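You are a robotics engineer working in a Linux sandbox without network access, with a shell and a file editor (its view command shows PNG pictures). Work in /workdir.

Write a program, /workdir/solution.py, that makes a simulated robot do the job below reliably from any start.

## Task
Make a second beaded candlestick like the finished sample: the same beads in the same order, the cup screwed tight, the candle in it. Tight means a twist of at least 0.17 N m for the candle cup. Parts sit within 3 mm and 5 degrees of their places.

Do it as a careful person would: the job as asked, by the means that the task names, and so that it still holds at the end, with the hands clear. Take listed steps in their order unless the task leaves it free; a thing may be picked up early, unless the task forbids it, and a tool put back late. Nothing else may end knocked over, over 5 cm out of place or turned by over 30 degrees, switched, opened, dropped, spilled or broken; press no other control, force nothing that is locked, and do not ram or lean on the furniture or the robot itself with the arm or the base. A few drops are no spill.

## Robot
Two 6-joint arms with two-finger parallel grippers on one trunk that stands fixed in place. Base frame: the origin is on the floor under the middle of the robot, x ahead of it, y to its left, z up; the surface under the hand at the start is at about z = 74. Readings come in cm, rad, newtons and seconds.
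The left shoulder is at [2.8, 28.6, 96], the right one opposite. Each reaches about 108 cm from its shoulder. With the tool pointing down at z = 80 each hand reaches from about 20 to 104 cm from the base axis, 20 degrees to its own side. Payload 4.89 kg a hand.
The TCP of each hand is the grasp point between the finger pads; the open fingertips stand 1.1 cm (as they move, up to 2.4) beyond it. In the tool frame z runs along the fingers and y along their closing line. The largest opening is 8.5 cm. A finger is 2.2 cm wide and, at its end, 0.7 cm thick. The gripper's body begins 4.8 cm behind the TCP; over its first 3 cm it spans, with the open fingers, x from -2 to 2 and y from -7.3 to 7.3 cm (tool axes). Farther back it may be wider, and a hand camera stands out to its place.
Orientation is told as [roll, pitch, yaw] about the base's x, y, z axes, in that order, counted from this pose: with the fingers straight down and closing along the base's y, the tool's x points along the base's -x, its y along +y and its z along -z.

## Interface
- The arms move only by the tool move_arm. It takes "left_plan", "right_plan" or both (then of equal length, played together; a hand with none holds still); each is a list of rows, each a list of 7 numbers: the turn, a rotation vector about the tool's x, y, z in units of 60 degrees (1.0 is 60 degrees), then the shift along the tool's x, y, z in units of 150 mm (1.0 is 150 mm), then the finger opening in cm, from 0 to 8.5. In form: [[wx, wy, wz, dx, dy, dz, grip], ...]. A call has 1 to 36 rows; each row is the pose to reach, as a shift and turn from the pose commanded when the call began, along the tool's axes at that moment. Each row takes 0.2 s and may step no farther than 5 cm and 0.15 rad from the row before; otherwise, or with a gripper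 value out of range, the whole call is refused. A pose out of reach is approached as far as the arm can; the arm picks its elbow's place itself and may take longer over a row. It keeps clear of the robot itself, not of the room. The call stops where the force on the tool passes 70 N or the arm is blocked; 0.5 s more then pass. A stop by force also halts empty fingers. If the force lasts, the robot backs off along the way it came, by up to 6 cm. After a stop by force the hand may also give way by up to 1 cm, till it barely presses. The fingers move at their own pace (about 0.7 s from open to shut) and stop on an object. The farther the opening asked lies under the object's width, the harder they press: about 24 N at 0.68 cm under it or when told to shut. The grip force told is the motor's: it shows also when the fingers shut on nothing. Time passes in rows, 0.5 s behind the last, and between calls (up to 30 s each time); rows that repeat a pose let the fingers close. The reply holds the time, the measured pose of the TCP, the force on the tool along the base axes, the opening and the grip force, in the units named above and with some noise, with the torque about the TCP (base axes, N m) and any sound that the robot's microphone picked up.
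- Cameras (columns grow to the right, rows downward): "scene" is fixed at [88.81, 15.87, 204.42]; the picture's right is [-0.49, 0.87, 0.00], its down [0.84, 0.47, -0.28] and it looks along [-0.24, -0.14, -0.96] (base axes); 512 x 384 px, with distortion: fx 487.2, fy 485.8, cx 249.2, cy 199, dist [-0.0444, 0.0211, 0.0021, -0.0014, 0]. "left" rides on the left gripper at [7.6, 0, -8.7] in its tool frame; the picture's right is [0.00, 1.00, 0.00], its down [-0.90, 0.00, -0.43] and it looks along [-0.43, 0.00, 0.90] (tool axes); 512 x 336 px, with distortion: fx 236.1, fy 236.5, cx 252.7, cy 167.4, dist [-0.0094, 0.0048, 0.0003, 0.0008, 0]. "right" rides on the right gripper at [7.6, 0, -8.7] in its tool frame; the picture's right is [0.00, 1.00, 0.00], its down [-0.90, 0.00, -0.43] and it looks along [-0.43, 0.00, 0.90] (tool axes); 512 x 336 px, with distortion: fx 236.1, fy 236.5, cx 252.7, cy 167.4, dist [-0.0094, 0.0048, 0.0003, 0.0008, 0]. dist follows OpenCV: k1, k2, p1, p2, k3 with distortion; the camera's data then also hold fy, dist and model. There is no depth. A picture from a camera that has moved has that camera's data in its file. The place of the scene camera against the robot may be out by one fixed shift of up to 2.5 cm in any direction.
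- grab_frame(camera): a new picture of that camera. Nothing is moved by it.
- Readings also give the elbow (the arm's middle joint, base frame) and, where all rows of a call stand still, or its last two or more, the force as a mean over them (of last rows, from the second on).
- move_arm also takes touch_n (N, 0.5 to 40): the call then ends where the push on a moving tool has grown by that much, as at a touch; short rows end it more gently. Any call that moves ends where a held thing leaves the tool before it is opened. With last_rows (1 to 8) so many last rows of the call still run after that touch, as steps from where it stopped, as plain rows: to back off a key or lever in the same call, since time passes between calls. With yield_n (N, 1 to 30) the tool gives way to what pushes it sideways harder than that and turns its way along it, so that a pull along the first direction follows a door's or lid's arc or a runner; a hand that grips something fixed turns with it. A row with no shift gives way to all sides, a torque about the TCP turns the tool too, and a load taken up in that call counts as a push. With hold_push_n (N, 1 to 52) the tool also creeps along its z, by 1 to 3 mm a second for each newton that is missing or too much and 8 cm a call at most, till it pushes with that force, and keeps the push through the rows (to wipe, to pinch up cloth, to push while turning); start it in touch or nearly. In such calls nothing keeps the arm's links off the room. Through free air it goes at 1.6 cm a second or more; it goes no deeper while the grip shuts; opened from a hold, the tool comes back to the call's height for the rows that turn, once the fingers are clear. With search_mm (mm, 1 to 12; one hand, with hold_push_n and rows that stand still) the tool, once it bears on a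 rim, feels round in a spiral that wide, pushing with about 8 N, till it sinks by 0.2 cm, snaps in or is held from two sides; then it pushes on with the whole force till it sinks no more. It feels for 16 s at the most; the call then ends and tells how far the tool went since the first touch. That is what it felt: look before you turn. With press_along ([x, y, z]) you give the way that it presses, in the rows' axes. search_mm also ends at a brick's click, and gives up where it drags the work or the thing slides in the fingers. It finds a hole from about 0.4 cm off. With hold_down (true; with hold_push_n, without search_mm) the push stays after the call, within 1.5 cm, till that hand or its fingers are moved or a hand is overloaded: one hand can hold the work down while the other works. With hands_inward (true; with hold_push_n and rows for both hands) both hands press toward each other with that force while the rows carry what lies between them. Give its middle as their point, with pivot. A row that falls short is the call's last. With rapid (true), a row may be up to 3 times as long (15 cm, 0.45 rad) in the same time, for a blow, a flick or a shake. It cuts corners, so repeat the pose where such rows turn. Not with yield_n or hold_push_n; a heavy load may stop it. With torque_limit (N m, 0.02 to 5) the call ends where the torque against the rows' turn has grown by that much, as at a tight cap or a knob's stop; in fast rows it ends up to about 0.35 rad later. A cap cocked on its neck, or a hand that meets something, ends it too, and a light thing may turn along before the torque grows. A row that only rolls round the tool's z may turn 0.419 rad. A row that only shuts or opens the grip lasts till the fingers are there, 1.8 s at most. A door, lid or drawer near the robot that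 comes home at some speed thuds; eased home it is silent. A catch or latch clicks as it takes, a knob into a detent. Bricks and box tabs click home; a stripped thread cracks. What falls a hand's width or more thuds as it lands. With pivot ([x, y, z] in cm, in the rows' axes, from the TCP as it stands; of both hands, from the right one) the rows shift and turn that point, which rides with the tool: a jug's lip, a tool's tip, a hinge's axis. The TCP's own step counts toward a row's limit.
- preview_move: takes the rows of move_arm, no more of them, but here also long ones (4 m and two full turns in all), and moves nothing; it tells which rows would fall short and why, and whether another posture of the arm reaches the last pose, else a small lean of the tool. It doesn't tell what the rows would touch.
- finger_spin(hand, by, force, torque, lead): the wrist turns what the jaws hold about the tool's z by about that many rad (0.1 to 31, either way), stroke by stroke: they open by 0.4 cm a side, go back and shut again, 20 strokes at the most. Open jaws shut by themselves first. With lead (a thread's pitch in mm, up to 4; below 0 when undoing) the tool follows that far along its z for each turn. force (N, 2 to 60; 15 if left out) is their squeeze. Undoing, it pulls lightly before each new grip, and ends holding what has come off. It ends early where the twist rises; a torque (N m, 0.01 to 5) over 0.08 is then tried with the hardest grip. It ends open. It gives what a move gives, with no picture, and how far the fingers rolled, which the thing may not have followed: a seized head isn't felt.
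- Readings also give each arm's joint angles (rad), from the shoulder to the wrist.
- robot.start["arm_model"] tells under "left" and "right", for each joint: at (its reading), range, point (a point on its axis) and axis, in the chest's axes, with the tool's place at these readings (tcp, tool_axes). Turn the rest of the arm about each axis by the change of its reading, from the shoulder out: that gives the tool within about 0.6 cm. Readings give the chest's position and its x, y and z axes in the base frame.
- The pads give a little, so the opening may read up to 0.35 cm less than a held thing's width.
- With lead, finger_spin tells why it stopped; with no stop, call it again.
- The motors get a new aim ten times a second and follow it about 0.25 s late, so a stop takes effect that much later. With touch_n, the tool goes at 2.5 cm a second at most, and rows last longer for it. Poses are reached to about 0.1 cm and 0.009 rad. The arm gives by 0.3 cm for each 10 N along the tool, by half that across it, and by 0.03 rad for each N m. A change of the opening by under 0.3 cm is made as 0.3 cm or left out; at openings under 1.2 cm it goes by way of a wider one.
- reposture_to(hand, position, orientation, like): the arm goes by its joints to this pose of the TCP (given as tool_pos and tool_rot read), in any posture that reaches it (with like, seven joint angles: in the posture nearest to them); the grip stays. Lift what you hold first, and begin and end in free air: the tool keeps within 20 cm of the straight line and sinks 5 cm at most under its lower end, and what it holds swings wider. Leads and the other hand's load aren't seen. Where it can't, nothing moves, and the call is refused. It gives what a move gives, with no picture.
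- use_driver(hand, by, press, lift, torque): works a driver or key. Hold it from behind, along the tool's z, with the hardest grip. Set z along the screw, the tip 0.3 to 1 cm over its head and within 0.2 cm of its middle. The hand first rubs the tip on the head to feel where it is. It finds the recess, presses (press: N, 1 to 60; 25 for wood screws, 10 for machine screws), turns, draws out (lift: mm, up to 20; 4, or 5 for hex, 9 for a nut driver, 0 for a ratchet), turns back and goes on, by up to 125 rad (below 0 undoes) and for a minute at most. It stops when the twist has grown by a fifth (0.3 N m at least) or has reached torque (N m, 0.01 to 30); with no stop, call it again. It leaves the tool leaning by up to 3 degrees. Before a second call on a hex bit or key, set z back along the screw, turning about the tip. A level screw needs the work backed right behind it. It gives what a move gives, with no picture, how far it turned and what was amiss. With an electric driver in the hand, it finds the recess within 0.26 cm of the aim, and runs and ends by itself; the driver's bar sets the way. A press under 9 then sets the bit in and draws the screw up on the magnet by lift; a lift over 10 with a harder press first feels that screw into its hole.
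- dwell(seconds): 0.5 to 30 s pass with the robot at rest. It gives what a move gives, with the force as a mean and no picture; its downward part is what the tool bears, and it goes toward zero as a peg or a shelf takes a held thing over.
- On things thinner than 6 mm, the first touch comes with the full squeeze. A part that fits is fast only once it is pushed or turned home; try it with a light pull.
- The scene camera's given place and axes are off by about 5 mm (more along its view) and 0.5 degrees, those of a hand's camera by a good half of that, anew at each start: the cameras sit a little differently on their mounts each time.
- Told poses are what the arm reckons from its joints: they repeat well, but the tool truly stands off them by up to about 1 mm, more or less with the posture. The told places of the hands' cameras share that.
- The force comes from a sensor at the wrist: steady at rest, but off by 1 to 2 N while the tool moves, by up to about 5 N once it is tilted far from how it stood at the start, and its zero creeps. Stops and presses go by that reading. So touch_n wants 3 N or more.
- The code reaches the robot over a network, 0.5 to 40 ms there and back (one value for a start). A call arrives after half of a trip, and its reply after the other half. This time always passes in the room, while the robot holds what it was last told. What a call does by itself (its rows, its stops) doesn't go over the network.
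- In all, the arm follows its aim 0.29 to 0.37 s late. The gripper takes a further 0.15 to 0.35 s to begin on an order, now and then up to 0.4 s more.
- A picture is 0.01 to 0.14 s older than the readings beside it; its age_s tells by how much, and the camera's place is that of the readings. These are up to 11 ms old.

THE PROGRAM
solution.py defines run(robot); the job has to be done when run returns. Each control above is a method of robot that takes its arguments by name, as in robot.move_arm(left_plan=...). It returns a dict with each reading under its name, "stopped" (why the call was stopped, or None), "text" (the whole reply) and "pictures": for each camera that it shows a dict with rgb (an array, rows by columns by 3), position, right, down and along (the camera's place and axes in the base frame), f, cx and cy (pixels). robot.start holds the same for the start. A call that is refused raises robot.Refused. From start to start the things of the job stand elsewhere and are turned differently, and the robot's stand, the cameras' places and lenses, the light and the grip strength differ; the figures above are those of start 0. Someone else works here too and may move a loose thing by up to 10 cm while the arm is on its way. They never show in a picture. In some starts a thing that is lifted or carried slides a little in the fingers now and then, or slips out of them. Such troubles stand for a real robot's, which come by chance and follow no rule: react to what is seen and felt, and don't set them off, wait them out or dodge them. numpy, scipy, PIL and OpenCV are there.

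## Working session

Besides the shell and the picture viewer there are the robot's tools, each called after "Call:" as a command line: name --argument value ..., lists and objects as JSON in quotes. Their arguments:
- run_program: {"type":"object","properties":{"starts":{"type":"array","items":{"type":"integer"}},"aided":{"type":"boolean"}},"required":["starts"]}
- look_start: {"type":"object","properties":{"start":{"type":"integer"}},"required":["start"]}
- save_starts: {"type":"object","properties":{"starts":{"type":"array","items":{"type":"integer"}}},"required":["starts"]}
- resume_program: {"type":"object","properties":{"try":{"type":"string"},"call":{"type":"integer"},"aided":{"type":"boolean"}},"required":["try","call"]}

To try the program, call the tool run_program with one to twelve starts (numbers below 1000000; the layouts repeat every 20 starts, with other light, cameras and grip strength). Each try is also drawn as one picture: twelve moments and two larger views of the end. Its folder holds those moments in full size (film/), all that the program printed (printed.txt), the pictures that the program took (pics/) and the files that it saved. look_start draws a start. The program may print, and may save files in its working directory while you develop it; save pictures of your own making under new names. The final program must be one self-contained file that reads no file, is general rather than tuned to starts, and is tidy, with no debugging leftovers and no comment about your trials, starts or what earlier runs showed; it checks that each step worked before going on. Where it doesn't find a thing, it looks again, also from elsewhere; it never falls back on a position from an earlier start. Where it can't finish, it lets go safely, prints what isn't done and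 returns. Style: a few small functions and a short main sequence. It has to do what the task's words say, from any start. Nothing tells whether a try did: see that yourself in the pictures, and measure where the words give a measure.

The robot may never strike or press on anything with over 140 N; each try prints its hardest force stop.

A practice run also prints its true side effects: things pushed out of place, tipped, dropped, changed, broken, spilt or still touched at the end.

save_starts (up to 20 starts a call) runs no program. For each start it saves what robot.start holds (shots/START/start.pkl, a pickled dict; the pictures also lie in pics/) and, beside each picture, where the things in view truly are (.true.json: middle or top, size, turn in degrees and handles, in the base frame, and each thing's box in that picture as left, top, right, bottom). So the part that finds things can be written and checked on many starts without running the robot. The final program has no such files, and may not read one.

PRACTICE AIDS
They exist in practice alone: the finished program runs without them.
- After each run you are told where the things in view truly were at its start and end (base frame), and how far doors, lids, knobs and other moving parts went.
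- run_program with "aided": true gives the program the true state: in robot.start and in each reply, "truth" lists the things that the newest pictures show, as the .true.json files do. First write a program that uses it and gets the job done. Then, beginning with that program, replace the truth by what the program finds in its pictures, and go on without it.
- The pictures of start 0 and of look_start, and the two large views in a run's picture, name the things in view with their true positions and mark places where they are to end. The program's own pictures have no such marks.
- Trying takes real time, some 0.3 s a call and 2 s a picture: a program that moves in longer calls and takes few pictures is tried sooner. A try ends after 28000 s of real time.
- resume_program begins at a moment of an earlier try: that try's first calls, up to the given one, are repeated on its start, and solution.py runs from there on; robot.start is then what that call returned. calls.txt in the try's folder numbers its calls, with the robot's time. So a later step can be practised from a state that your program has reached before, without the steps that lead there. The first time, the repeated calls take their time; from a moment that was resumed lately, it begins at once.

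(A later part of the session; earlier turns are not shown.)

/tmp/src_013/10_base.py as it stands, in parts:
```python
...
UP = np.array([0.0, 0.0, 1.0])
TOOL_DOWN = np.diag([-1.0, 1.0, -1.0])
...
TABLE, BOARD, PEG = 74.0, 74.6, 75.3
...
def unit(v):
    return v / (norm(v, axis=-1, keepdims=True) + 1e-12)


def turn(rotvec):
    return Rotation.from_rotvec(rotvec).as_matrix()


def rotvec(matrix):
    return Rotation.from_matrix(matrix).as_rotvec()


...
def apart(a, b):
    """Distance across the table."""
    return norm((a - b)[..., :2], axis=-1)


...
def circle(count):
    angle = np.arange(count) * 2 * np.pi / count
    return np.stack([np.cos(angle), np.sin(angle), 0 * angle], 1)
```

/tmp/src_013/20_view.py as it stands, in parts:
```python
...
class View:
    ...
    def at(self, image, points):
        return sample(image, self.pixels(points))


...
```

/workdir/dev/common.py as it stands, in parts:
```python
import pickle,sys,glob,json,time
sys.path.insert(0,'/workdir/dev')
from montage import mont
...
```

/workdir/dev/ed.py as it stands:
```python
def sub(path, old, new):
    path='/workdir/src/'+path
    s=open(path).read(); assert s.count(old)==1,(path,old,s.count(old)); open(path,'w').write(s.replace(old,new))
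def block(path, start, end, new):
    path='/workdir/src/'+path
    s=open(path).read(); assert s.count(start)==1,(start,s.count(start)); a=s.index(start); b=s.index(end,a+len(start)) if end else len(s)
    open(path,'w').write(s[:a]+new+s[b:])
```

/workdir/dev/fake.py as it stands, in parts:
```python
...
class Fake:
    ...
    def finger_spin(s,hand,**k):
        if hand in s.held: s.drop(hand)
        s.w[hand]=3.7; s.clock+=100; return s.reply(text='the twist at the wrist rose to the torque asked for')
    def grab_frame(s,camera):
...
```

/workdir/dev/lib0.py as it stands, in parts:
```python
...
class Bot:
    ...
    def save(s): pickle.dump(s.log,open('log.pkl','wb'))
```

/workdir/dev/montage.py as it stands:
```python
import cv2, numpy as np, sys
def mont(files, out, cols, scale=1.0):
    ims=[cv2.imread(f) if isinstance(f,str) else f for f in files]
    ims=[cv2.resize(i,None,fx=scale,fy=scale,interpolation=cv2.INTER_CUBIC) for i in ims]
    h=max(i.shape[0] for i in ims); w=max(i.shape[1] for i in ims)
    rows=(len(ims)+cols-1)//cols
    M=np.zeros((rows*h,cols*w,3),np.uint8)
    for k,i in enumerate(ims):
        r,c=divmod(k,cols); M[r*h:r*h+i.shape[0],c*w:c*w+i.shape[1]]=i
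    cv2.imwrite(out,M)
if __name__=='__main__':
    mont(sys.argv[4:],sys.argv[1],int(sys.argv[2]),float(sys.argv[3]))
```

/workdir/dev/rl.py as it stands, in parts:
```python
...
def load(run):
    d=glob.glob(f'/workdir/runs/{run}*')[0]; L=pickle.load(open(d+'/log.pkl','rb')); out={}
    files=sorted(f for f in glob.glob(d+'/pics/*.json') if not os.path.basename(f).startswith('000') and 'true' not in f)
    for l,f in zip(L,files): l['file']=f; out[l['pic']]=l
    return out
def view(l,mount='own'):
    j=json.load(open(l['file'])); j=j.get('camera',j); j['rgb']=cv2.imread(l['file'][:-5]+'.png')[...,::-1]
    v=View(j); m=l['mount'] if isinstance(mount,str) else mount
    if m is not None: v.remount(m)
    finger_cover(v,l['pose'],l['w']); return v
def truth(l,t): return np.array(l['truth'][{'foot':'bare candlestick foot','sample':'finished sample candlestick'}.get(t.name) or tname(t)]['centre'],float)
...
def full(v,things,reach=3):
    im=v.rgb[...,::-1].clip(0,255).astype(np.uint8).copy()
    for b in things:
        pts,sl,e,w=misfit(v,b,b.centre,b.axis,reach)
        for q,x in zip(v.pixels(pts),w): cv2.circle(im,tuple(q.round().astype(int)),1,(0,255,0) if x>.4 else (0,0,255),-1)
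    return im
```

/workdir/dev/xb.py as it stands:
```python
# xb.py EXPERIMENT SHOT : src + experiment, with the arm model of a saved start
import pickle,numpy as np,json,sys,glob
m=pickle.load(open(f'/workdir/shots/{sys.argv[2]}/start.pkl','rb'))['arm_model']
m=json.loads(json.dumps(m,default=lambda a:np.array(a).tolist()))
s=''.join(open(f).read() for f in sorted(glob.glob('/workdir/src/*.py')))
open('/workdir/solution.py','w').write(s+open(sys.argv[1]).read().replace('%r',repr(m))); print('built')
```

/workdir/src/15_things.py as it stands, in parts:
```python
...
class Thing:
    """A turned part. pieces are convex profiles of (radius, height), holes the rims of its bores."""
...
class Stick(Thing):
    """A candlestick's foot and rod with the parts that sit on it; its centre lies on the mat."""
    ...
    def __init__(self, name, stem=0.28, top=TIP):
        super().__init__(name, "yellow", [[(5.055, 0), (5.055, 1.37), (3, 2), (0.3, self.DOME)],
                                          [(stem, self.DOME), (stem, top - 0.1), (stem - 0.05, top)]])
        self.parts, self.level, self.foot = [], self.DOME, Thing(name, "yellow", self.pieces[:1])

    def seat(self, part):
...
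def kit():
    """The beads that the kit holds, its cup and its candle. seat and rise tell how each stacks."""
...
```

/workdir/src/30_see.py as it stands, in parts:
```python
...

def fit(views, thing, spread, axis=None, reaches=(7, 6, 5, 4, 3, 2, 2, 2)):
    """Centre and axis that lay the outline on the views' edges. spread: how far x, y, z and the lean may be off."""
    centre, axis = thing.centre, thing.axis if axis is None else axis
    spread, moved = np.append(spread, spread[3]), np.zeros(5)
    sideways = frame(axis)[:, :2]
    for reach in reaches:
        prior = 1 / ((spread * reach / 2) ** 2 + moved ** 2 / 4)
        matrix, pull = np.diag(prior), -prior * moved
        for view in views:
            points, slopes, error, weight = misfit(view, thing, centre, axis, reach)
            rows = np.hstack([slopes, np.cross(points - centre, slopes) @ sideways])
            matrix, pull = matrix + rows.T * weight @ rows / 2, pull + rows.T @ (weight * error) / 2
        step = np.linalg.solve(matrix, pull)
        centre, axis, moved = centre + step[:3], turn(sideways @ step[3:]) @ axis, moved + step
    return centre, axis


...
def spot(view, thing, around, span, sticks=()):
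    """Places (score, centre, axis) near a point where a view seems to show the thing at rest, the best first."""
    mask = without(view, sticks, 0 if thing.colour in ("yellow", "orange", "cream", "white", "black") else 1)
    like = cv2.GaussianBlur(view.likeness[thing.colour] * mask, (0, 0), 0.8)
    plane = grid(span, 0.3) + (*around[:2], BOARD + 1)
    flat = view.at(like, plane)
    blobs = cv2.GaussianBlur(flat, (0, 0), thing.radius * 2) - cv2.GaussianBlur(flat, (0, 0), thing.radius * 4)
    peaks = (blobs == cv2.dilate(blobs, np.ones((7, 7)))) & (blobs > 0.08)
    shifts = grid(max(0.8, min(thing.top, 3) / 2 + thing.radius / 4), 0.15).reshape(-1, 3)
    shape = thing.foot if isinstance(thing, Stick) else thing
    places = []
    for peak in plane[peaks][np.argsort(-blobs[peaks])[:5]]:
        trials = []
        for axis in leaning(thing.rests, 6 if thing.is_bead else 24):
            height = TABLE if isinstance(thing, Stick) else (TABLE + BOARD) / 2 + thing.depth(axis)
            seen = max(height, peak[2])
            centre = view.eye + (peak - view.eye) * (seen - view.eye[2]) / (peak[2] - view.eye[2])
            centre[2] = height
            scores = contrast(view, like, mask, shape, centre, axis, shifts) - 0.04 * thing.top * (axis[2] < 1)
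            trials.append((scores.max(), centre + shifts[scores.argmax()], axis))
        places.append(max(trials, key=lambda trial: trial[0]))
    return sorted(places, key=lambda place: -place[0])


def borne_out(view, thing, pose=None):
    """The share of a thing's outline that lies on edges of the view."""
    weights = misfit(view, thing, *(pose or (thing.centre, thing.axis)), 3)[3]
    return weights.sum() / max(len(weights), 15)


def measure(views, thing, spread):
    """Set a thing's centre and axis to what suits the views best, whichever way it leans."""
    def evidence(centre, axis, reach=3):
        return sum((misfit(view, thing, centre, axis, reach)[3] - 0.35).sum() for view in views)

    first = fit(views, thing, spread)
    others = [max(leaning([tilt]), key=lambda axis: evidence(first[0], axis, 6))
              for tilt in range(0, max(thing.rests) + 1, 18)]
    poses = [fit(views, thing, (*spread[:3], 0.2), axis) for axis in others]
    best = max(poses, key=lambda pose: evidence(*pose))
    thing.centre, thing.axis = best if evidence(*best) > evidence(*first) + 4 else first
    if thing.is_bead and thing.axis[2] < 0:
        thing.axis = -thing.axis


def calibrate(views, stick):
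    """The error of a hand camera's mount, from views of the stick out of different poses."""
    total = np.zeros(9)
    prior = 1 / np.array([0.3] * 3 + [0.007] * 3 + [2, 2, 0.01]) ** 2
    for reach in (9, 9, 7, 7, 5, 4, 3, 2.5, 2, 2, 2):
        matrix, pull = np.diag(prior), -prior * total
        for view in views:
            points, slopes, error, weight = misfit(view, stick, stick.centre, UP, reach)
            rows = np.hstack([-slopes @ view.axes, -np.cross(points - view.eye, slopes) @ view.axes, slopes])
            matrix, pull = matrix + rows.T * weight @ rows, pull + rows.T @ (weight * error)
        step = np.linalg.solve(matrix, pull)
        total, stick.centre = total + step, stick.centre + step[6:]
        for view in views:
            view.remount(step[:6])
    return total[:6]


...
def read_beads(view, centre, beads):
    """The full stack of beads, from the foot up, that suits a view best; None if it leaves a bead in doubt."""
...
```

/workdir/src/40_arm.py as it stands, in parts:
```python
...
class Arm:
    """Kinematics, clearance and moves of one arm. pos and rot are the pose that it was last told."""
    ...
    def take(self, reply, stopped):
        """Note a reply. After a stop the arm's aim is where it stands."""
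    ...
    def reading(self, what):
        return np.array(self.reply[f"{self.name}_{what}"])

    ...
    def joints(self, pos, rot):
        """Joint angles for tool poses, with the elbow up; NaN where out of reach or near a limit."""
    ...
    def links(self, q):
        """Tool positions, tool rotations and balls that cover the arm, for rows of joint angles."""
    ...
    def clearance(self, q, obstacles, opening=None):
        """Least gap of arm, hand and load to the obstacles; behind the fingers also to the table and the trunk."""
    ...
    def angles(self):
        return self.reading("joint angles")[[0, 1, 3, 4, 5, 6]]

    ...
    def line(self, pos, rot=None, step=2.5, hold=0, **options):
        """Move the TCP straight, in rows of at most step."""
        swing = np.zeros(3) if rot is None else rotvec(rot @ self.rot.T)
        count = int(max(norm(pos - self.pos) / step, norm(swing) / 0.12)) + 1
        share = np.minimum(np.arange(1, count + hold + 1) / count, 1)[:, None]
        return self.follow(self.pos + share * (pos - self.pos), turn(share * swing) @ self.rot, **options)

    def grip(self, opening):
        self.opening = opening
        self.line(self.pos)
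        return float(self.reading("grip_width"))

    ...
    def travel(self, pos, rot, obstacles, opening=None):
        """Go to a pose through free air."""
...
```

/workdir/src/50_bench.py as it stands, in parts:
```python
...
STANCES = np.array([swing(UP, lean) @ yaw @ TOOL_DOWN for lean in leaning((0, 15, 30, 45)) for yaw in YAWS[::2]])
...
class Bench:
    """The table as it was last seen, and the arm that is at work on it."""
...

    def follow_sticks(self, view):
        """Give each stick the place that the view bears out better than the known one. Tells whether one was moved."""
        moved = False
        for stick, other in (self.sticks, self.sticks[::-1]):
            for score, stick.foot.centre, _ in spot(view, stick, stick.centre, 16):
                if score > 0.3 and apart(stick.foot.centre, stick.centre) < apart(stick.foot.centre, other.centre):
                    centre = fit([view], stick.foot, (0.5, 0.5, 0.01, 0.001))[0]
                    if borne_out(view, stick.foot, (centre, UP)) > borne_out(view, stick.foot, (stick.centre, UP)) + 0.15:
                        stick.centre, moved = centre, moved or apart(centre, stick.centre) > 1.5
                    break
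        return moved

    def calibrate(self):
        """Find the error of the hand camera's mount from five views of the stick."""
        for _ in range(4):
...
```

```bash
cd /workdir && cat > dev/x2.py <<'E'


import pickle as _p, re
def run(robot):
    b=Bench(robot); rng=np.random.default_rng(0); out=[]
    for arm in b.arms:
        q0=arm.angles(); n=0
        other=b.arms[1] if arm is b.arms[0] else b.arms[0]
        b.arm=other; b.lookouts=[0,0,np.array([60.,-40*arm.side,74])]
        other.travel(other.base+turn(other.side*1.3*UP)@(50,0,16),turn(other.side*1.3*UP)@TOOL_DOWN,np.array([(0,0,200,95.)]))
        b.arm=arm; arm.take(other.reply,True); q0=arm.angles()
        while n<330:
            pos=np.array([rng.uniform(20,70),arm.side*rng.uniform(-55,75),rng.uniform(76,125)]); rot=STANCES[rng.integers(len(STANCES))]
            q=arm.joints(pos,rot)
            if not np.isfinite(q[0]) or arm.clearance(q[None],np.array([(500,0,1,0.)]))[0]<0.5: continue
            if q[2]<2.0 and arm.side*pos[1]>-15: continue
            path=np.linspace(q0,q,25)[1:]; P,R,_=arm.links(path)
            turns=rotvec(arm.rot.T@R)
            if norm(turns,axis=1).max()>2.9: continue
            rows=[[*(w/np.radians(60)),*((p-arm.pos)@arm.rot/15),8.5] for w,p in zip(turns,P)]
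            try: t=robot.preview_move(**{arm.name+'_plan':np.array(rows).tolist()})['text']
            except robot.Refused as e: t='REFUSED '+str(e)
            out.append((arm.name,path,t)); n+=1
        _p.dump(out,open('prev.pkl','wb'))
        if arm is b.arms[0]:
            b.arm=other; other.travel(np.array([55,other.side*25.,110]),TOOL_DOWN,np.array([(0,0,200,95.)])); arm.take(other.reply,True)
E
python3 dev/xb.py dev/x2.py 1
```

```text
built
```

Call:
run_program --starts '[1]' --aided true

```text
start 1: the program ran to its end; ended at 37 s after 663 calls; force stops 0; side effects: none; picture: runs/017_start1/film.png
truly, at the start (base frame, cm): bare candlestick foot middle [41.9, 37.0, 83.3], turned -71.0 degrees; black disc bead middle [45.4, 21.6, 75.2], turned 95.0 degrees; teal round bead middle [40.2, 68.2, 75.2], turned 2.0 degrees; small yellow bead middle [31.1, 44.6, 74.9], turned 156.0 degrees; white barrel bead middle [45.5, 8.1, 75.2], turned -174.0 degrees; pink disc bead middle [48.7, 68.6, 74.6], turned -95.0 degrees; purple round bead middle [32.3, 25.4, 75.2], turned 92.0 degrees; small orange bead middle [55.0, 50.2, 75.5], turned -169.0 degrees; white disc bead middle [47.6, 58.4, 75.2], turned -78.0 degrees; candle middle [53.0, 15.1, 78.9], turned 95.0 degrees; candle cup middle [52.4, 22.2, 76.4], turned 95.0 degrees; red round bead middle [45.3, 52.1, 75.8], turned 95.0 degrees; beige bead board middle [45.0, 55.7, 74.6], turned -85.0 degrees; small green bead middle [46.1, 14.4, 75.5], turned 95.0 degrees; finished sample candlestick middle [65.3, 25.7, 88.0], turned -102.0 degrees; grey bead board middle [45.7, 18.0, 75.0], turned -85.0 degrees
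truly, at the end (base frame, cm): bare candlestick foot middle [41.9, 37.0, 83.3], turned -71.0 degrees; black disc bead middle [45.4, 21.6, 75.2], turned 95.0 degrees; teal round bead middle [40.2, 68.2, 75.2], turned 2.0 degrees; small yellow bead middle [31.1, 44.6, 74.9], turned 156.0 degrees; white barrel bead middle [45.5, 8.1, 75.2], turned -174.0 degrees; pink disc bead middle [48.7, 68.6, 74.6], turned -95.0 degrees; purple round bead middle [32.3, 25.4, 75.2], turned 92.0 degrees; small orange bead middle [55.0, 50.2, 75.5], turned -169.0 degrees; white disc bead middle [47.6, 58.4, 75.2], turned -78.0 degrees; candle middle [53.0, 15.1, 78.9], turned 95.0 degrees; candle cup middle [52.4, 22.2, 76.4], turned 95.0 degrees
```

```bash
cd /workdir && cat > dev/t13.py <<'E'
from common import *
import re,collections
D=pickle.load(open('/workdir/runs/017_start1/prev.pkl','rb'))
print(collections.Counter(re.sub(r'[-\d.]+,? ?','',t)[:150] for _,_,t in D).most_common(12))
class R: start=pickle.load(open('/workdir/shots/1/start.pkl','rb'))
A={n:Arm(R,n) for n in('left','right')}
rows=[]
for n,path,t in D:
    m=re.search(r'\(row (\d+): ([^;]*)',t)
    if m:
        q=path[int(m[1])-1]; p,r,b=A[n].links(q[None]); s=(1,A[n].side,1)
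        rows.append((m[2][-22:],n[0],q.round(2),(p[0]*s).round(0),'elbow',(b[0,2,:3]*s).round(0),'wrist',(b[0,10,:3]*s).round(0)))
print(len(rows))
for r in sorted(rows,key=lambda r:(r[0],r[2][2]))[::max(1,len(rows)//60)]: print(*r)
E
cd dev; python3 t13.py
```

```text
[('every row is in reach', 612), ('right hand would fall short: row (row : the arm would meet the other arm; short by cm and rad; no clear posture reaches the last pose from here; it do', 12), ('right hand would fall short: row (row : the arm would meet the other arm; short by cm and rad; no clear posture reaches the last pose from here)', 11), ('left hand would fall short: row (row : the arm would meet the other arm; short by cm and rad; no clear posture reaches the last pose from here; it doe', 9), ('left hand would fall short: row (row : the arm would meet the other arm; short by cm and rad; no clear posture reaches the last pose from here)', 8), ("left hand would fall short: row (row : the arm would meet the robot's body; short by cm and rad; another posture of the arm reaches the last pose)", 3), ("right hand would fall short: row (row : the arm would meet the robot's body; short by cm and rad; no clear posture reaches the last pose from here; it", 3), ("left hand would fall short: row (row : the arm would meet the robot's body; short by cm and rad; no clear posture reaches the last pose from here; it ", 2)]
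48
 meet the robot's body l [-0.7  -0.91  2.06  1.49  1.95  1.74] [ 23.  51. 120.] elbow [-11.  10. 122.] wrist [  8.  43. 138.]
 meet the robot's body l [-0.9  -0.92  2.06  0.71  1.11  0.62] [ 26.  28. 114.] elbow [ -4.   7. 122.] wrist [  8.  43. 138.]
 meet the robot's body l [-0.61 -1.03  2.19  1.84  1.31  0.93] [ 35.  38. 122.] elbow [-16.  10. 118.] wrist [  6.  41. 134.]
 meet the robot's body l [-0.91 -0.93  2.25  1.66  1.16 -1.89] [ 37.  44. 113.] elbow [ -4.   7. 121.] wrist [  9.  45. 131.]
 meet the robot's body r [-0.5  -0.42  2.35  1.16  1.4  -2.93] [23. 31. 97.] elbow [ -3.  21. 135.] wrist [ 23.  51. 121.]
 meet the robot's body l [-0.63 -1.    2.39  1.76  1.55 -0.62] [ 31.  43. 107.] elbow [-15.  10. 119.] wrist [  9.  43. 126.]
 meet the robot's body r [-0.82 -0.49  2.49  1.34  1.17 -2.22] [30. 34. 94.] elbow [  3.  18. 134.] wrist [ 17.  53. 117.]
 meet the robot's body r [-0.71 -0.92  2.5   1.66  0.95 -0.68] [ 37.  32. 102.] elbow [-11.   9. 122.] wrist [ 11.  45. 121.]
uld meet the other arm l [1.13 0.85 0.28 0.67 2.19 2.79] [ 35. -19. 118.] elbow [  7.   7. 124.] wrist [ 34. -19. 140.]
uld meet the other arm r [ 1.11  1.31  0.33  1.74  1.8  -0.91] [ 40. -45.  82.] elbow [ 12.  -1. 107.] wrist [ 41. -30. 104.]
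uld meet the other arm l [1.08 0.9  0.37 1.02 1.54 1.07] [ 29. -30. 108.] elbow [ 10.   6. 123.] wrist [ 39. -21. 134.]
uld meet the other arm r [1.08 0.9  0.39 1.69 1.85 2.69] [ 42. -40. 116.] elbow [ 10.   6. 123.] wrist [ 39. -21. 133.]
uld meet the other arm l [1.07 1.09 0.41 1.24 1.56 1.6 ] [ 32. -35.  92.] elbow [ 12.   2. 116.] wrist [ 42. -26. 118.]
uld meet the other arm r [1.11 1.31 0.42 1.95 2.03 0.05] [ 45. -44.  82.] elbow [ 12.  -1. 107.] wrist [ 41. -30. 101.]
uld meet the other arm r [1.06 0.91 0.44 1.66 2.3  1.72] [ 51. -32. 117.] elbow [ 10.   6. 122.] wrist [ 41. -21. 131.]
uld meet the other arm l [1.13 0.77 0.49 1.33 1.8  1.36] [ 33. -32. 116.] elbow [  6.   9. 127.] wrist [ 34. -19. 139.]
uld meet the other arm l [ 1.15  1.35  0.53  2.56  1.98 -1.62] [ 44. -51.  83.] elbow [ 10.  -1. 106.] wrist [ 38. -30.  94.]
uld meet the other arm l [ 1.11  0.77  0.55  0.97  1.91 -1.22] [ 32. -23. 111.] elbow [  7.   9. 126.] wrist [ 35. -19. 136.]
uld meet the other arm r [ 1.03  0.96  0.55  1.25  1.14 -1.79] [ 26. -37.  99.] elbow [ 12.   5. 120.] wrist [ 44. -22. 123.]
uld meet the other arm r [1.06 0.74 0.64 1.38 2.16 1.84] [ 44. -25. 115.] elbow [  8.  10. 127.] wrist [ 38. -17. 135.]
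uld meet the other arm r [ 1.08  0.82  0.66  1.96  1.63 -1.09] [ 38. -43. 112.] elbow [  8.   8. 125.] wrist [ 38. -20. 128.]
uld meet the other arm r [1.17 0.68 0.72 1.95 2.02 0.56] [ 37. -37. 122.] elbow [  4.  12. 129.] wrist [ 31. -18. 136.]
uld meet the other arm r [1.16 0.86 0.74 1.53 2.09 0.92] [ 37. -32. 101.] elbow [  6.   7. 124.] wrist [ 34. -24. 123.]
uld meet the other arm l [ 1.12  0.71  0.76  1.76  2.2  -1.05] [ 42. -31. 117.] elbow [  6.  11. 128.] wrist [ 34. -18. 133.]
uld meet the other arm r [1.07 1.06 0.78 2.61 1.41 0.87] [ 39. -53.  96.] elbow [ 12.   3. 117.] wrist [ 42. -24. 106.]
uld meet the other arm l [1.09 0.67 0.79 1.43 2.09 0.57] [ 40. -25. 113.] elbow [  6.  12. 129.] wrist [ 36. -16. 134.]
uld meet the other arm r [1.11 0.83 0.8  2.1  2.   0.14] [ 43. -39. 107.] elbow [  8.   8. 125.] wrist [ 37. -21. 122.]
uld meet the other arm l [1.13 0.65 0.83 2.22 1.76 1.55] [ 36. -42. 122.] elbow [  5.  13. 130.] wrist [ 33. -17. 133.]
uld meet the other arm l [1.11 0.72 0.85 1.67 2.29 1.79] [ 43. -28. 111.] elbow [  6.  11. 128.] wrist [ 35. -19. 128.]
uld meet the other arm r [ 1.1   0.83  0.86  1.69  1.57 -0.41] [ 31. -36.  96.] elbow [  8.   8. 125.] wrist [ 37. -21. 120.]
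uld meet the other arm l [1.15 0.85 0.88 2.46 1.78 2.32] [ 37. -47. 107.] elbow [  7.   7. 124.] wrist [ 34. -23. 118.]
uld meet the other arm r [1.17 0.97 0.91 2.56 1.99 1.54] [ 40. -46.  98.] elbow [  7.   4. 120.] wrist [ 34. -25. 108.]
uld meet the other arm r [1.18 0.75 0.92 1.54 2.01 2.36] [ 32. -28. 100.] elbow [  4.  10. 127.] wrist [ 31. -21. 123.]
uld meet the other arm l [1.12 0.84 0.93 2.55 1.45 2.48] [ 32. -50. 107.] elbow [  7.   8. 124.] wrist [ 36. -21. 117.]
uld meet the other arm r [1.16 0.71 0.93 1.16 1.77 2.52] [ 24. -21. 100.] elbow [  4.  11. 128.] wrist [ 32. -20. 125.]
uld meet the other arm l [1.25 0.56 0.98 1.66 2.06 2.48] [ 27. -29. 114.] elbow [ -0.  16. 132.] wrist [ 25. -17. 134.]
uld meet the other arm r [1.08 0.8  0.99 2.32 1.   0.49] [ 24. -48. 105.] elbow [  8.   9. 126.] wrist [ 38. -19. 117.]
uld meet the other arm l [1.14 0.82 1.   1.97 2.31 1.08] [ 43. -31.  99.] elbow [  6.   8. 125.] wrist [ 34. -21. 116.]
uld meet the other arm l [ 0.92  0.78  1.03  1.9   0.79 -0.09] [ 30. -40. 101.] elbow [ 13.  10. 126.] wrist [ 46. -13. 117.]
uld meet the other arm r [1.05 0.84 1.05 2.52 1.28 0.7 ] [ 34. -47. 100.] elbow [ 10.   8. 125.] wrist [ 40. -18. 112.]
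uld meet the other arm l [1.02 0.66 1.11 1.48 1.13 1.21] [ 21. -28.  98.] elbow [  8.  13. 130.] wrist [ 39. -13. 122.]
uld meet the other arm r [1.15 0.65 1.13 1.88 1.81 0.88] [ 30. -31. 100.] elbow [  4.  13. 130.] wrist [ 31. -17. 122.]
uld meet the other arm r [ 1.14  0.71  1.21  2.42  1.64 -1.14] [ 31. -40.  98.] elbow [  5.  11. 128.] wrist [ 32. -17. 115.]
uld meet the other arm r [ 1.32  0.5   1.25  2.33  2.09 -0.35] [ 25. -35. 114.] elbow [ -2.  19. 133.] wrist [ 20. -15. 126.]
uld meet the other arm l [ 1.06  0.5   1.4   2.19  1.13 -0.7 ] [ 21. -34. 102.] elbow [  4.  18. 133.] wrist [ 33.  -9. 121.]
uld meet the other arm r [1.29 0.56 1.5  2.43 2.25 0.4 ] [ 28. -28. 100.] elbow [ -1.  17. 132.] wrist [ 21. -13. 114.]
uld meet the other arm r [1.21 0.52 1.54 2.78 1.8  1.37] [ 26. -35. 104.] elbow [  1.  17. 133.] wrist [ 25. -10. 115.]
uld meet the other arm r [1.13 0.62 1.72 3.11 1.71 0.54] [ 30. -32.  93.] elbow [  4.  14. 131.] wrist [ 28.  -6. 103.]
```

```bash
cd /workdir && grep -c "read_beads None" runs/014*/notes.txt | tr '\n' ' '; grep MOVED runs/014*/notes.txt | cut -c1-250; cat > dev/t12.py <<'E'
from rl import *
L=load('014_start521'); ims=[]
for k in (8,9,10,11,12,13):
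    l=L[k]; v=view(l); s=Stick('sample',1.95,28); s.centre=truth(L[8],s)*(1,1,0)+74*UP; s.foot.centre=s.centre
    im=full(v,[s.foot]); ims.append(im)
    print(k,borne_out(v,s.foot),[(round(a,2),(c-s.centre).round(2)) for a,c,_ in spot(v,s,s.centre,16)][:2], read_beads(v,s.centre,kit()[0]) is not None, fit([v],s.foot,(.5,.5,.01,.001))[0]-s.centre)
cv2.imwrite('/tmp/a.png',np.vstack([np.hstack(ims[:3]),np.hstack(ims[3:])]))
E
cd dev && python3 t12.py
```

```text
runs/014_start520/notes.txt:0 runs/014_start521/notes.txt:4 runs/014_start522/notes.txt:0 runs/014_start524/notes.txt:2 runs/014_start525/notes.txt:3 runs/014_start526/notes.txt:5 runs/014_start527/notes.txt:0 runs/014_start529/notes.txt:0 runs/014_start531/notes.txt:3 runs/014_start534/notes.txt:0 runs/014_start535/notes.txt:0 runs/014_start538/notes.txt:2 runs/014_start521/notes.txt:  51.0 c24 p11 follow_sticks ['MOVED', 'foot [41.59, 36.93, 74.0] tilt 0.0 err [-0.31, -0.07] true tilt 0', 'sample [64.91, 24.91, 74.0] tilt 0.0 err [-0.39, -0.79] true tilt 0']
runs/014_start521/notes.txt:  60.0 c27 p12 follow_sticks ['MOVED', 'foot [41.59, 36.93, 74.0] tilt 0.0 err [-0.31, -0.07] true tilt 0', 'sample [65.48, 26.45, 74.0] tilt 0.0 err [0.18, 0.75] true tilt 0']
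runs/014_start525/notes.txt:  26.7 c11 p4 follow_sticks ['MOVED', 'foot [55.91, 11.95, 74.0] tilt 0.0 err [0.11, -0.25] true tilt 0', 'sample [73.25, -19.16, 74.0] tilt 0.0 err [0.25, -1.06] true tilt 0']
runs/014_start535/notes.txt: 870.9 c350 p104 follow_sticks ['MOVED', 'foot [61.89, -7.37, 74.0] tilt 0.0 err [-0.01, -0.17] true tilt 0', 'sample [78.15, -34.67, 74.0] tilt 0.0 err [0.25, -0.57] true tilt 0']
8 0.3489821799495134 [(np.float64(0.32), array([ 0.74, -0.01,  0.  ]))] True [-0.178  0.045  0.   ]
9 0.44962154583850333 [(np.float64(0.38), array([ 0.44, -0.76,  0.  ])), (np.float64(0.08), array([-16.36,  -4.21,   0.  ]))] True [-0.116  0.024  0.001]
10 0.34493721170227964 [(np.float64(0.35), array([0.44, 0.59, 0.  ]))] True [-0.178  0.007  0.   ]
11 0.38463723096225866 [(np.float64(0.49), array([-0.46, -0.91,  0.  ])), (np.float64(0.13), array([-17.56,  -3.31,   0.  ]))] True [-0.134 -0.027  0.001]
12 0.38138124741702056 [(np.float64(0.29), array([0.29, 0.59, 0.  ])), (np.float64(0.09), array([-16.21,  -3.76,   0.  ]))] True [-0.148 -0.027  0.001]
13 0.35099536440074475 [(np.float64(0.32), array([ 0.74, -0.01,  0.  ]))] True [-0.18  0.02  0.  ]
```

View /tmp/a.png

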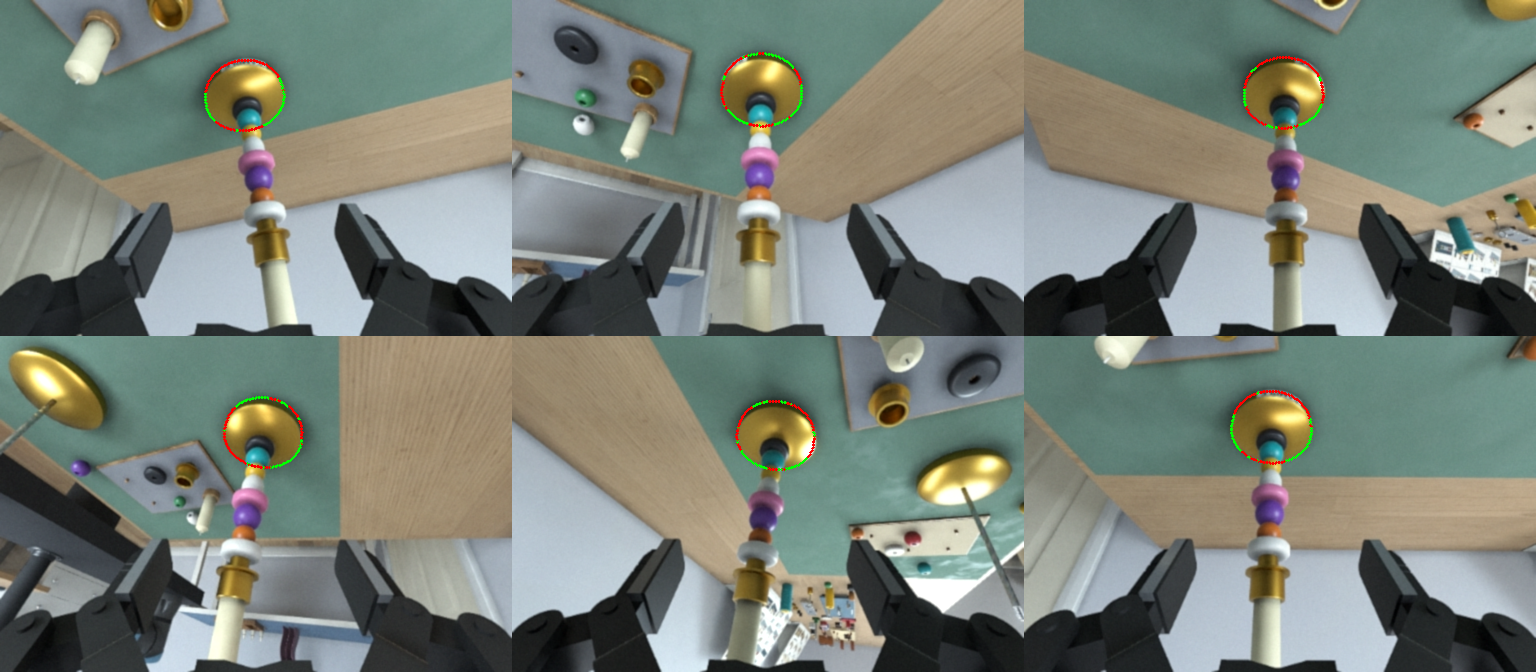

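```bash
cd /workdir && cat > dev/t14.py <<'E'
from rl import *
rng=np.random.default_rng(0); R=[]
runs=[d.split('/')[-1] for d in sorted(glob.glob('/workdir/runs/01[34]_*'))][int(sys.argv[1])::2]
for run in runs:
    L=load(run)
    ks=[k for k in L if L[k]['mount'] is not None]
    for k in ks[:3]+list(rng.choice(ks,11)):
        l=L[k]; v=view(l)
        for name in('foot','sample'):
            s=Stick(name)
            try: c=truth(l,s)*(1,1,0)+74*UP
            except KeyError: continue
            if v.at(v.clear,c+5*circle(12)).mean()<.6: continue
            row=[name=='sample',np.degrees(np.arccos(unit(v.eye-c)[2])),norm(v.eye-c)]
            full_=s.foot; top=Thing(name,'yellow',[s.pieces[0][1:]])
            for shape in(full_,top):
                s.foot=shape; P=spot(v,s,c+rng.normal(0,1,3)*(1,1,0),16)
                P=[p for p in P if apart(p[1],c)<8]
                if not P: row+=[0,9,9,0]; continue
                full_.centre=P[0][1]; f=fit([v],full_,(.5,.5,.01,.001))[0]
                row+=[P[0][0],apart(P[0][1],c),apart(f,c),borne_out(v,full_,(f,UP))]
            full_.centre=c; f=fit([v],full_,(.5,.5,.01,.001))[0]; row+=[apart(f,c),borne_out(v,full_,(f,UP))]
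            R.append(row)
np.save(f'/tmp/t14_{sys.argv[1]}.npy',np.array(R))
E
cd dev && (python3 t14.py 0 & python3 t14.py 1; wait) && python3 - <<'E'
import numpy as np
np.set_printoptions(precision=2,suppress=True,linewidth=200)
R=np.concatenate([np.load(f'/tmp/t14_{i}.npy') for i in(0,1)])
print('cols: score spot fit borne | top: score spot fit borne | truthstart fit borne')
for lo,hi in((0,25),(25,42),(42,55),(55,90)):
    S=R[(R[:,1]>=lo)&(R[:,1]<hi)]; print(lo,hi,len(S))
    for p in(5,50,90,98): print('  ',p,np.percentile(S[:,3:],p,axis=0))
E
```

```text
cols: score spot fit borne | top: score spot fit borne | truthstart fit borne
0 25 75
   5 [0.48 0.04 0.02 0.48 0.48 0.04 0.02 0.46 0.02 0.47]
   50 [0.69 0.13 0.11 0.72 0.7  0.15 0.11 0.72 0.11 0.72]
   90 [0.75 0.28 0.26 0.86 0.74 0.3  0.24 0.86 0.25 0.86]
   98 [0.76 0.44 0.43 0.88 0.75 0.48 0.4  0.88 0.35 0.88]
25 42 151
   5 [0.3  0.07 0.07 0.3  0.35 0.11 0.03 0.45 0.03 0.49]
   50 [0.43 0.64 0.61 0.4  0.46 0.35 0.12 0.63 0.12 0.64]
   90 [0.67 1.01 0.83 0.66 0.73 0.59 0.37 0.74 0.26 0.74]
   98 [0.72 1.4  0.9  0.74 0.77 0.76 0.68 0.76 0.44 0.76]
42 55 39
   5 [0.09 0.23 0.08 0.27 0.22 0.25 0.06 0.45 0.06 0.49]
   50 [0.28 0.51 0.15 0.64 0.43 0.59 0.13 0.67 0.14 0.67]
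   90 [0.43 1.02 0.94 0.79 0.57 1.1  0.24 0.79 0.23 0.79]
   98 [0.48 4.41 4.51 0.81 0.63 1.27 0.36 0.81 0.36 0.81]
55 90 24
   5 [0.18 0.41 0.05 0.15 0.32 1.15 0.04 0.22 0.02 0.5 ]
   50 [0.25 1.57 0.14 0.6  0.47 1.54 0.11 0.61 0.08 0.62]
   90 [0.29 2.72 2.55 0.74 0.54 1.69 0.89 0.74 0.17 0.75]
   98 [0.3  4.19 4.69 0.77 0.61 3.16 2.64 0.77 0.3  0.78]
```

```bash
cd /workdir && cat > /tmp/e2.py <<'E'
import sys; sys.path.insert(0,'/workdir/dev')
from ed import *
sub('15_things.py','''        self.parts, self.level, self.foot = [], self.DOME, Thing(name, "yellow", self.pieces[:1])
''','''        self.foot, self.dome = (Thing(name, "yellow", [self.pieces[0][first:]]) for first in (0, 1))
        self.parts, self.level = [], self.DOME
''')
sub('30_see.py','shape = thing.foot if','shape = thing.dome if')
sub('30_see.py','def fit(views, thing, spread, axis=None,','def fit(views, thing, spread, pose=None,')
sub('30_see.py','centre, axis = thing.centre, thing.axis if axis is None else axis','centre, axis = pose or (thing.centre, thing.axis)')
sub('30_see.py','(*spread[:3], 0.2), axis) for','(*spread[:3], 0.2), (thing.centre, axis)) for')
block('50_bench.py','    def follow_sticks','    def calibrate','''    def follow_sticks(self, view):
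        """Give each stick in view the place that suits the view best. Tells whether one was moved."""
        moved = False
        for stick, other in (self.sticks, self.sticks[::-1]):
            seen = [centre for score, centre, _ in spot(view, stick, stick.centre, 16)
                    if score > 0.3 and apart(centre, stick.centre) < apart(centre, other.centre)]
            if seen:
                poses = [fit([view], stick.foot, (0.5, 0.5, 0.01, 0.001), (start, UP)) for start in (stick.centre, seen[0])]
                centre = poses[np.argmax([borne_out(view, stick.foot, pose) for pose in poses] + np.array([0.05, 0]))][0]
                moved |= apart(centre, stick.centre) > 1.5
                stick.centre = centre * (1, 1, 0) + TABLE * UP
        return moved

''')
E
python3 /tmp/e2.py; cat > dev/x3.py <<'E'


_START=%r
def run(robot):
    st=dict(robot.start); st.setdefault('arm_model',_START)
    class R:
        start=st; Refused=robot.Refused
        def __getattr__(s,n): return getattr(robot,n)
    b=Bench(R()); arm=min(b.arms,key=lambda a:a.reading('grip_width')); arm.opening=0
    for k in range(3):
        r=robot.finger_spin(hand=arm.name,by=31,force=15,torque=0.21,lead=1.0); arm.take(r,True)
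        print(r['clock'],r['stopped'],'|',[l for l in r['text'].split('\n') if not l.startswith(('left_','right_','chest','clock'))],r[arm.name+'_tool_pos'],r[arm.name+'_torque'])
        if r['stopped']: break
    arm.grip(0); print('gripped',arm.reading('grip_width'),arm.reading('grasp_force'),arm.reading('torque'),arm.reading('force'))
    out=[]
    for k in range(16):
        arm.line(arm.pos,arm.rot@turn((0,0,-0.02)),hold=2); out.append(round(float(arm.reading('torque')[2]),3))
    print('undo',out); out=[]
    for k in range(36):
        arm.line(arm.pos,arm.rot@turn((0,0,0.02)),hold=2); out.append(round(float(arm.reading('torque')[2]),3))
    print('redo',out)
    arm.grip(5); arm.line(arm.pos+6*UP)
E
python3 dev/xb.py dev/x3.py 15
```

```text
built
```

Call:
resume_program --try "014_start535" --call 341

```text
start 535: the program ran to its end; ended at 769 s after 57 calls; force stops 0; side effects: none; picture: runs/018_start535/film.png
truly, at the start (base frame, cm): bare candlestick foot middle [63.0, -8.8, 83.3], turned 93.0 degrees; black disc bead middle [54.1, -23.9, 75.2], turned 41.0 degrees; teal round bead middle [91.5, 6.5, 75.2], turned 12.0 degrees; small yellow bead middle [64.8, 1.7, 75.1], turned -151.0 degrees; white barrel bead middle [35.8, -26.2, 75.3], turned -137.0 degrees; pink disc bead middle [79.8, 18.0, 74.6], turned 0.0 degrees; purple round bead middle [51.9, -17.0, 75.8], turned -147.0 degrees; small orange bead middle [81.2, -5.0, 75.5], turned 45.0 degrees; white disc bead middle [84.3, 8.7, 75.0], turned -137.0 degrees; candle middle [53.2, -33.9, 78.9], turned 41.0 degrees; candle cup middle [61.5, -28.5, 76.4], turned 166.0 degrees; finished sample candlestick middle [77.9, -34.1, 88.0], turned -142.0 degrees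; small green bead middle [48.6, -28.6, 75.5], turned 41.0 degrees; grey bead board middle [51.4, -26.2, 75.0], turned -139.0 degrees; red round bead middle [76.3, -0.1, 75.8], turned 45.0 degrees; beige bead board middle [78.8, 2.5, 74.6], turned -135.0 degrees
truly, at the end (base frame, cm): bare candlestick foot middle [63.0, -8.8, 83.3], turned 91.0 degrees; black disc bead middle [63.0, -8.8, 77.0], turned 66.0 degrees; teal round bead middle [63.0, -8.9, 78.9], turned -39.0 degrees; small yellow bead middle [62.9, -8.9, 81.1], turned 149.0 degrees; pink disc bead middle [63.0, -8.8, 85.3], turned -19.0 degrees; purple round bead middle [63.0, -8.8, 87.2], turned -123.0 degrees; small orange bead middle [62.9, -8.8, 89.4], turned 20.0 degrees; white disc bead middle [62.9, -8.8, 91.0], turned 168.0 degrees; candle middle [53.2, -33.9, 78.9], turned 41.0 degrees; candle cup middle [63.0, -8.8, 93.5], turned -171.0 degrees; red round bead middle [76.3, -0.1, 75.8], turned 45.0 degrees; beige bead board middle [78.8, 2.5, 74.6], turned -135.0 degrees; grey bead board middle [51.4, -26.2, 75.0], turned -139.0 degrees; small green bead middle [48.6, -28.6, 75.5], turned 41.0 degrees; finished sample candlestick middle [77.9, -34.1, 88.0], turned -142.0 degrees
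642.2 None | ['fingers rolled: 18.326', 'strokes: 7'] [63.0, -8.76, 95.93] [-0.04, 0.0, -0.02]
699.4 the twist at the wrist rose to the torque asked for | ['fingers rolled: 7.313', 'strokes: 6', 'stopped: the twist at the wrist rose to the torque asked for'] [62.92, -8.79, 95.85] [0.01, 0.06, -0.03]
gripped 2.88 20.5 [-0.01  0.01 -0.05] [0.2 0.1 0.1]
undo [-0.11, -0.09, -0.1, -0.08, -0.1, -0.1, -0.07, -0.08, -0.1, -0.06, -0.08, -0.08, -0.06, -0.07, -0.08, -0.06]
redo [0.02, 0.02, 0.02, 0.03, 0.06, 0.05, 0.05, 0.04, 0.0, 0.04, 0.07, 0.05, 0.08, 0.06, 0.08, 0.08, 0.09, 0.15, 0.11, 0.11, 0.13, 0.13, 0.07, 0.13, 0.07, 0.13, 0.1, 0.08, 0.1, 0.14, 0.11, 0.11, 0.12, 0.08, 0.15, 0.16]
```

Call:
resume_program --try "014_start525" --call 398

```text
start 525: the program ran to its end; ended at 853 s after 57 calls; force stops 0; side effects: none; picture: runs/019_start525/film.png
truly, at the start (base frame, cm): bare candlestick foot middle [63.3, 6.3, 83.3], turned -174.0 degrees; black disc bead middle [49.3, -3.8, 75.2], turned 44.0 degrees; teal round bead middle [67.9, 26.9, 75.8], turned 66.0 degrees; small yellow bead middle [65.1, 22.1, 75.5], turned -123.0 degrees; white barrel bead middle [54.8, -15.6, 75.3], turned -59.0 degrees; pink disc bead middle [87.1, 15.1, 75.0], turned 89.0 degrees; purple round bead middle [48.1, 1.7, 75.8], turned 33.0 degrees; small orange bead middle [74.7, 12.4, 75.5], turned 55.0 degrees; white disc bead middle [76.1, 35.6, 74.6], turned -144.0 degrees; candle middle [49.0, -13.8, 78.9], turned 44.0 degrees; candle cup middle [57.5, -7.0, 76.4], turned 35.0 degrees; finished sample candlestick middle [73.0, -18.1, 88.0], turned -133.0 degrees; small green bead middle [44.1, -8.8, 75.5], turned 44.0 degrees; grey bead board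 middle [46.7, -6.3, 75.0], turned -136.0 degrees; red round bead middle [72.8, 17.6, 75.8], turned 45.0 degrees; beige bead board middle [75.3, 20.1, 74.6], turned -135.0 degrees
truly, at the end (base frame, cm): bare candlestick foot middle [55.8, 12.3, 83.3], turned -177.0 degrees; black disc bead middle [55.8, 12.3, 77.0], turned 34.0 degrees; teal round bead middle [55.8, 12.3, 78.9], turned 34.0 degrees; small yellow bead middle [55.8, 12.2, 81.1], turned -155.0 degrees; pink disc bead middle [55.7, 12.2, 85.3], turned 119.0 degrees; purple round bead middle [55.8, 12.3, 87.2], turned 72.0 degrees; white disc bead middle [55.8, 12.3, 91.0], turned -167.0 degrees; candle middle [49.0, -13.8, 78.9], turned 44.0 degrees; candle cup middle [55.8, 12.3, 93.5], turned 35.0 degrees; red round bead middle [72.8, 17.6, 75.8], turned 45.0 degrees; grey bead board middle [46.7, -6.3, 75.0], turned -136.0 degrees; beige bead board middle [75.3, 20.1, 74.6], turned -135.0 degrees; small green bead middle [44.1, -8.8, 75.5], turned 44.0 degrees; finished sample candlestick middle [73.0, -18.1, 88.0], turned -133.0 degrees
731.3 None | ['fingers rolled: 18.326', 'strokes: 7'] [55.76, 12.28, 95.89] [-0.05, 0.11, 0.0]
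780.5 the twist at the wrist rose to the torque asked for | ['fingers rolled: 7.086', 'strokes: 5', 'stopped: the twist at the wrist rose to the torque asked for'] [55.74, 12.27, 95.84] [0.01, 0.11, 0.0]
gripped 2.89 21.8 [-0.04  0.09  0.01] [0.6 0.4 0.3]
undo [-0.1, -0.09, -0.1, -0.08, -0.12, -0.11, -0.11, -0.18, -0.1, -0.09, -0.13, -0.11, -0.09, -0.09, -0.08, -0.06]
redo [0.08, 0.07, 0.08, 0.09, 0.09, 0.1, 0.17, 0.12, 0.1, 0.13, 0.11, 0.07, 0.13, 0.13, 0.18, 0.11, 0.13, 0.13, 0.12, 0.08, 0.1, 0.11, 0.07, 0.08, 0.1, 0.1, 0.09, 0.11, 0.1, 0.12, 0.14, 0.13, 0.14, 0.13, 0.12, 0.12]
```

```bash
cd /workdir && cat > dev/x3.py <<'E'


_START=%r
def run(robot):
    st=dict(robot.start); st.setdefault('arm_model',_START)
    class R:
        start=st; Refused=robot.Refused
        def __getattr__(s,n): return getattr(robot,n)
    b=Bench(R()); arm=min(b.arms,key=lambda a:a.reading('grip_width')); arm.opening=0
    def spin(by,torque):
        r=robot.finger_spin(hand=arm.name,by=by,force=15,torque=torque,lead=1.0); arm.take(r,True)
        T={t['name']:t for t in robot.grab_frame(camera=arm.name)['truth']}; T.update({t['name']:t for t in robot.grab_frame(camera='scene')['truth']})
        y=[T[n]['yaw'] if n in T else None for n in('candle cup','bare candlestick foot')]
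        print(by,torque,r['clock'],[l[:70] for l in r['text'].split('\n') if not l.startswith(('left_','right_','chest','clock'))],r[arm.name+'_tool_pos'],y)
        return r['stopped']
    for k in range(3):
        if spin(31,0.12): break
    for t in (0.12,0.16,0.2,0.2,0.25,0.32,0.32): spin(0.5,t)
    arm.grip(5); arm.line(arm.pos+6*UP)
E
python3 dev/xb.py dev/x3.py 15
```

```text
built
```

Call:
resume_program --try "014_start535" --call 341 --aided true

```text
start 535: the program ran to its end; ended at 762 s after 29 calls; force stops 0; side effects: none; picture: runs/020_start535/film.png
truly, at the start (base frame, cm): bare candlestick foot middle [63.0, -8.8, 83.3], turned 93.0 degrees; black disc bead middle [54.1, -23.9, 75.2], turned 41.0 degrees; teal round bead middle [91.5, 6.5, 75.2], turned 12.0 degrees; small yellow bead middle [64.8, 1.7, 75.1], turned -151.0 degrees; white barrel bead middle [35.8, -26.2, 75.3], turned -137.0 degrees; pink disc bead middle [79.8, 18.0, 74.6], turned 0.0 degrees; purple round bead middle [51.9, -17.0, 75.8], turned -147.0 degrees; small orange bead middle [81.2, -5.0, 75.5], turned 45.0 degrees; white disc bead middle [84.3, 8.7, 75.0], turned -137.0 degrees; candle middle [53.2, -33.9, 78.9], turned 41.0 degrees; candle cup middle [61.5, -28.5, 76.4], turned 166.0 degrees; finished sample candlestick middle [77.9, -34.1, 88.0], turned -142.0 degrees; small green bead middle [48.6, -28.6, 75.5], turned 41.0 degrees; grey bead board middle [51.4, -26.2, 75.0], turned -139.0 degrees; red round bead middle [76.3, -0.1, 75.8], turned 45.0 degrees; beige bead board middle [78.8, 2.5, 74.6], turned -135.0 degrees
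truly, at the end (base frame, cm): bare candlestick foot middle [63.0, -8.8, 83.3], turned 92.0 degrees; black disc bead middle [63.0, -8.8, 77.0], turned 67.0 degrees; teal round bead middle [63.0, -8.8, 78.9], turned -38.0 degrees; small yellow bead middle [62.9, -8.8, 81.1], turned 150.0 degrees; pink disc bead middle [63.0, -8.8, 85.3], turned -18.0 degrees; purple round bead middle [63.0, -8.7, 87.2], turned -122.0 degrees; white disc bead middle [62.9, -8.7, 91.0], turned 170.0 degrees; candle middle [53.2, -33.9, 78.9], turned 41.0 degrees; candle cup middle [63.0, -8.8, 93.5], turned -168.0 degrees; red round bead middle [76.3, -0.1, 75.8], turned 45.0 degrees; beige bead board middle [78.8, 2.5, 74.6], turned -135.0 degrees; grey bead board middle [51.4, -26.2, 75.0], turned -139.0 degrees; small green bead middle [48.6, -28.6, 75.5], turned 41.0 degrees; finished sample candlestick middle [77.9, -34.1, 88.0], turned -142.0 degrees
31 0.12 642.2 ['fingers rolled: 18.326', 'strokes: 7'] [63.0, -8.76, 95.93] [-119.0, 92.0]
31 0.12 688.6 ['fingers rolled: 6.667', 'strokes: 5', 'stopped: the twist at the wrist rose to the torque asked for'] [62.99, -8.78, 95.81] [-153.0, 92.0]
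0.5 0.12 701.3 ['fingers rolled: 0.0', 'strokes: 2', 'stopped: the twist at the wrist rose to the torque asked for'] [62.99, -8.78, 95.82] [-153.0, 92.0]
0.5 0.16 714.0 ['fingers rolled: 0.0', 'strokes: 2', 'stopped: the twist at the wrist rose to the torque asked for'] [62.97, -8.79, 95.82] [-158.0, 92.0]
0.5 0.2 726.5 ['fingers rolled: 0.0', 'strokes: 2', 'stopped: the twist at the wrist rose to the torque asked for'] [62.94, -8.79, 95.82] [-164.0, 92.0]
0.5 0.2 738.7 ['fingers rolled: 0.0', 'strokes: 2', 'stopped: the twist at the wrist rose to the torque asked for'] [62.98, -8.79, 95.83] [-166.0, 92.0]
0.5 0.25 745.5 ['fingers rolled: 0.506', 'strokes: 1'] [63.01, -8.8, 95.83] [-167.0, 92.0]
0.5 0.32 751.9 ['fingers rolled: 0.506', 'strokes: 1'] [63.0, -8.8, 95.83] [-167.0, 92.0]
0.5 0.32 759.0 ['fingers rolled: 0.506', 'strokes: 1'] [63.0, -8.81, 95.84] [-168.0, 92.0]
```

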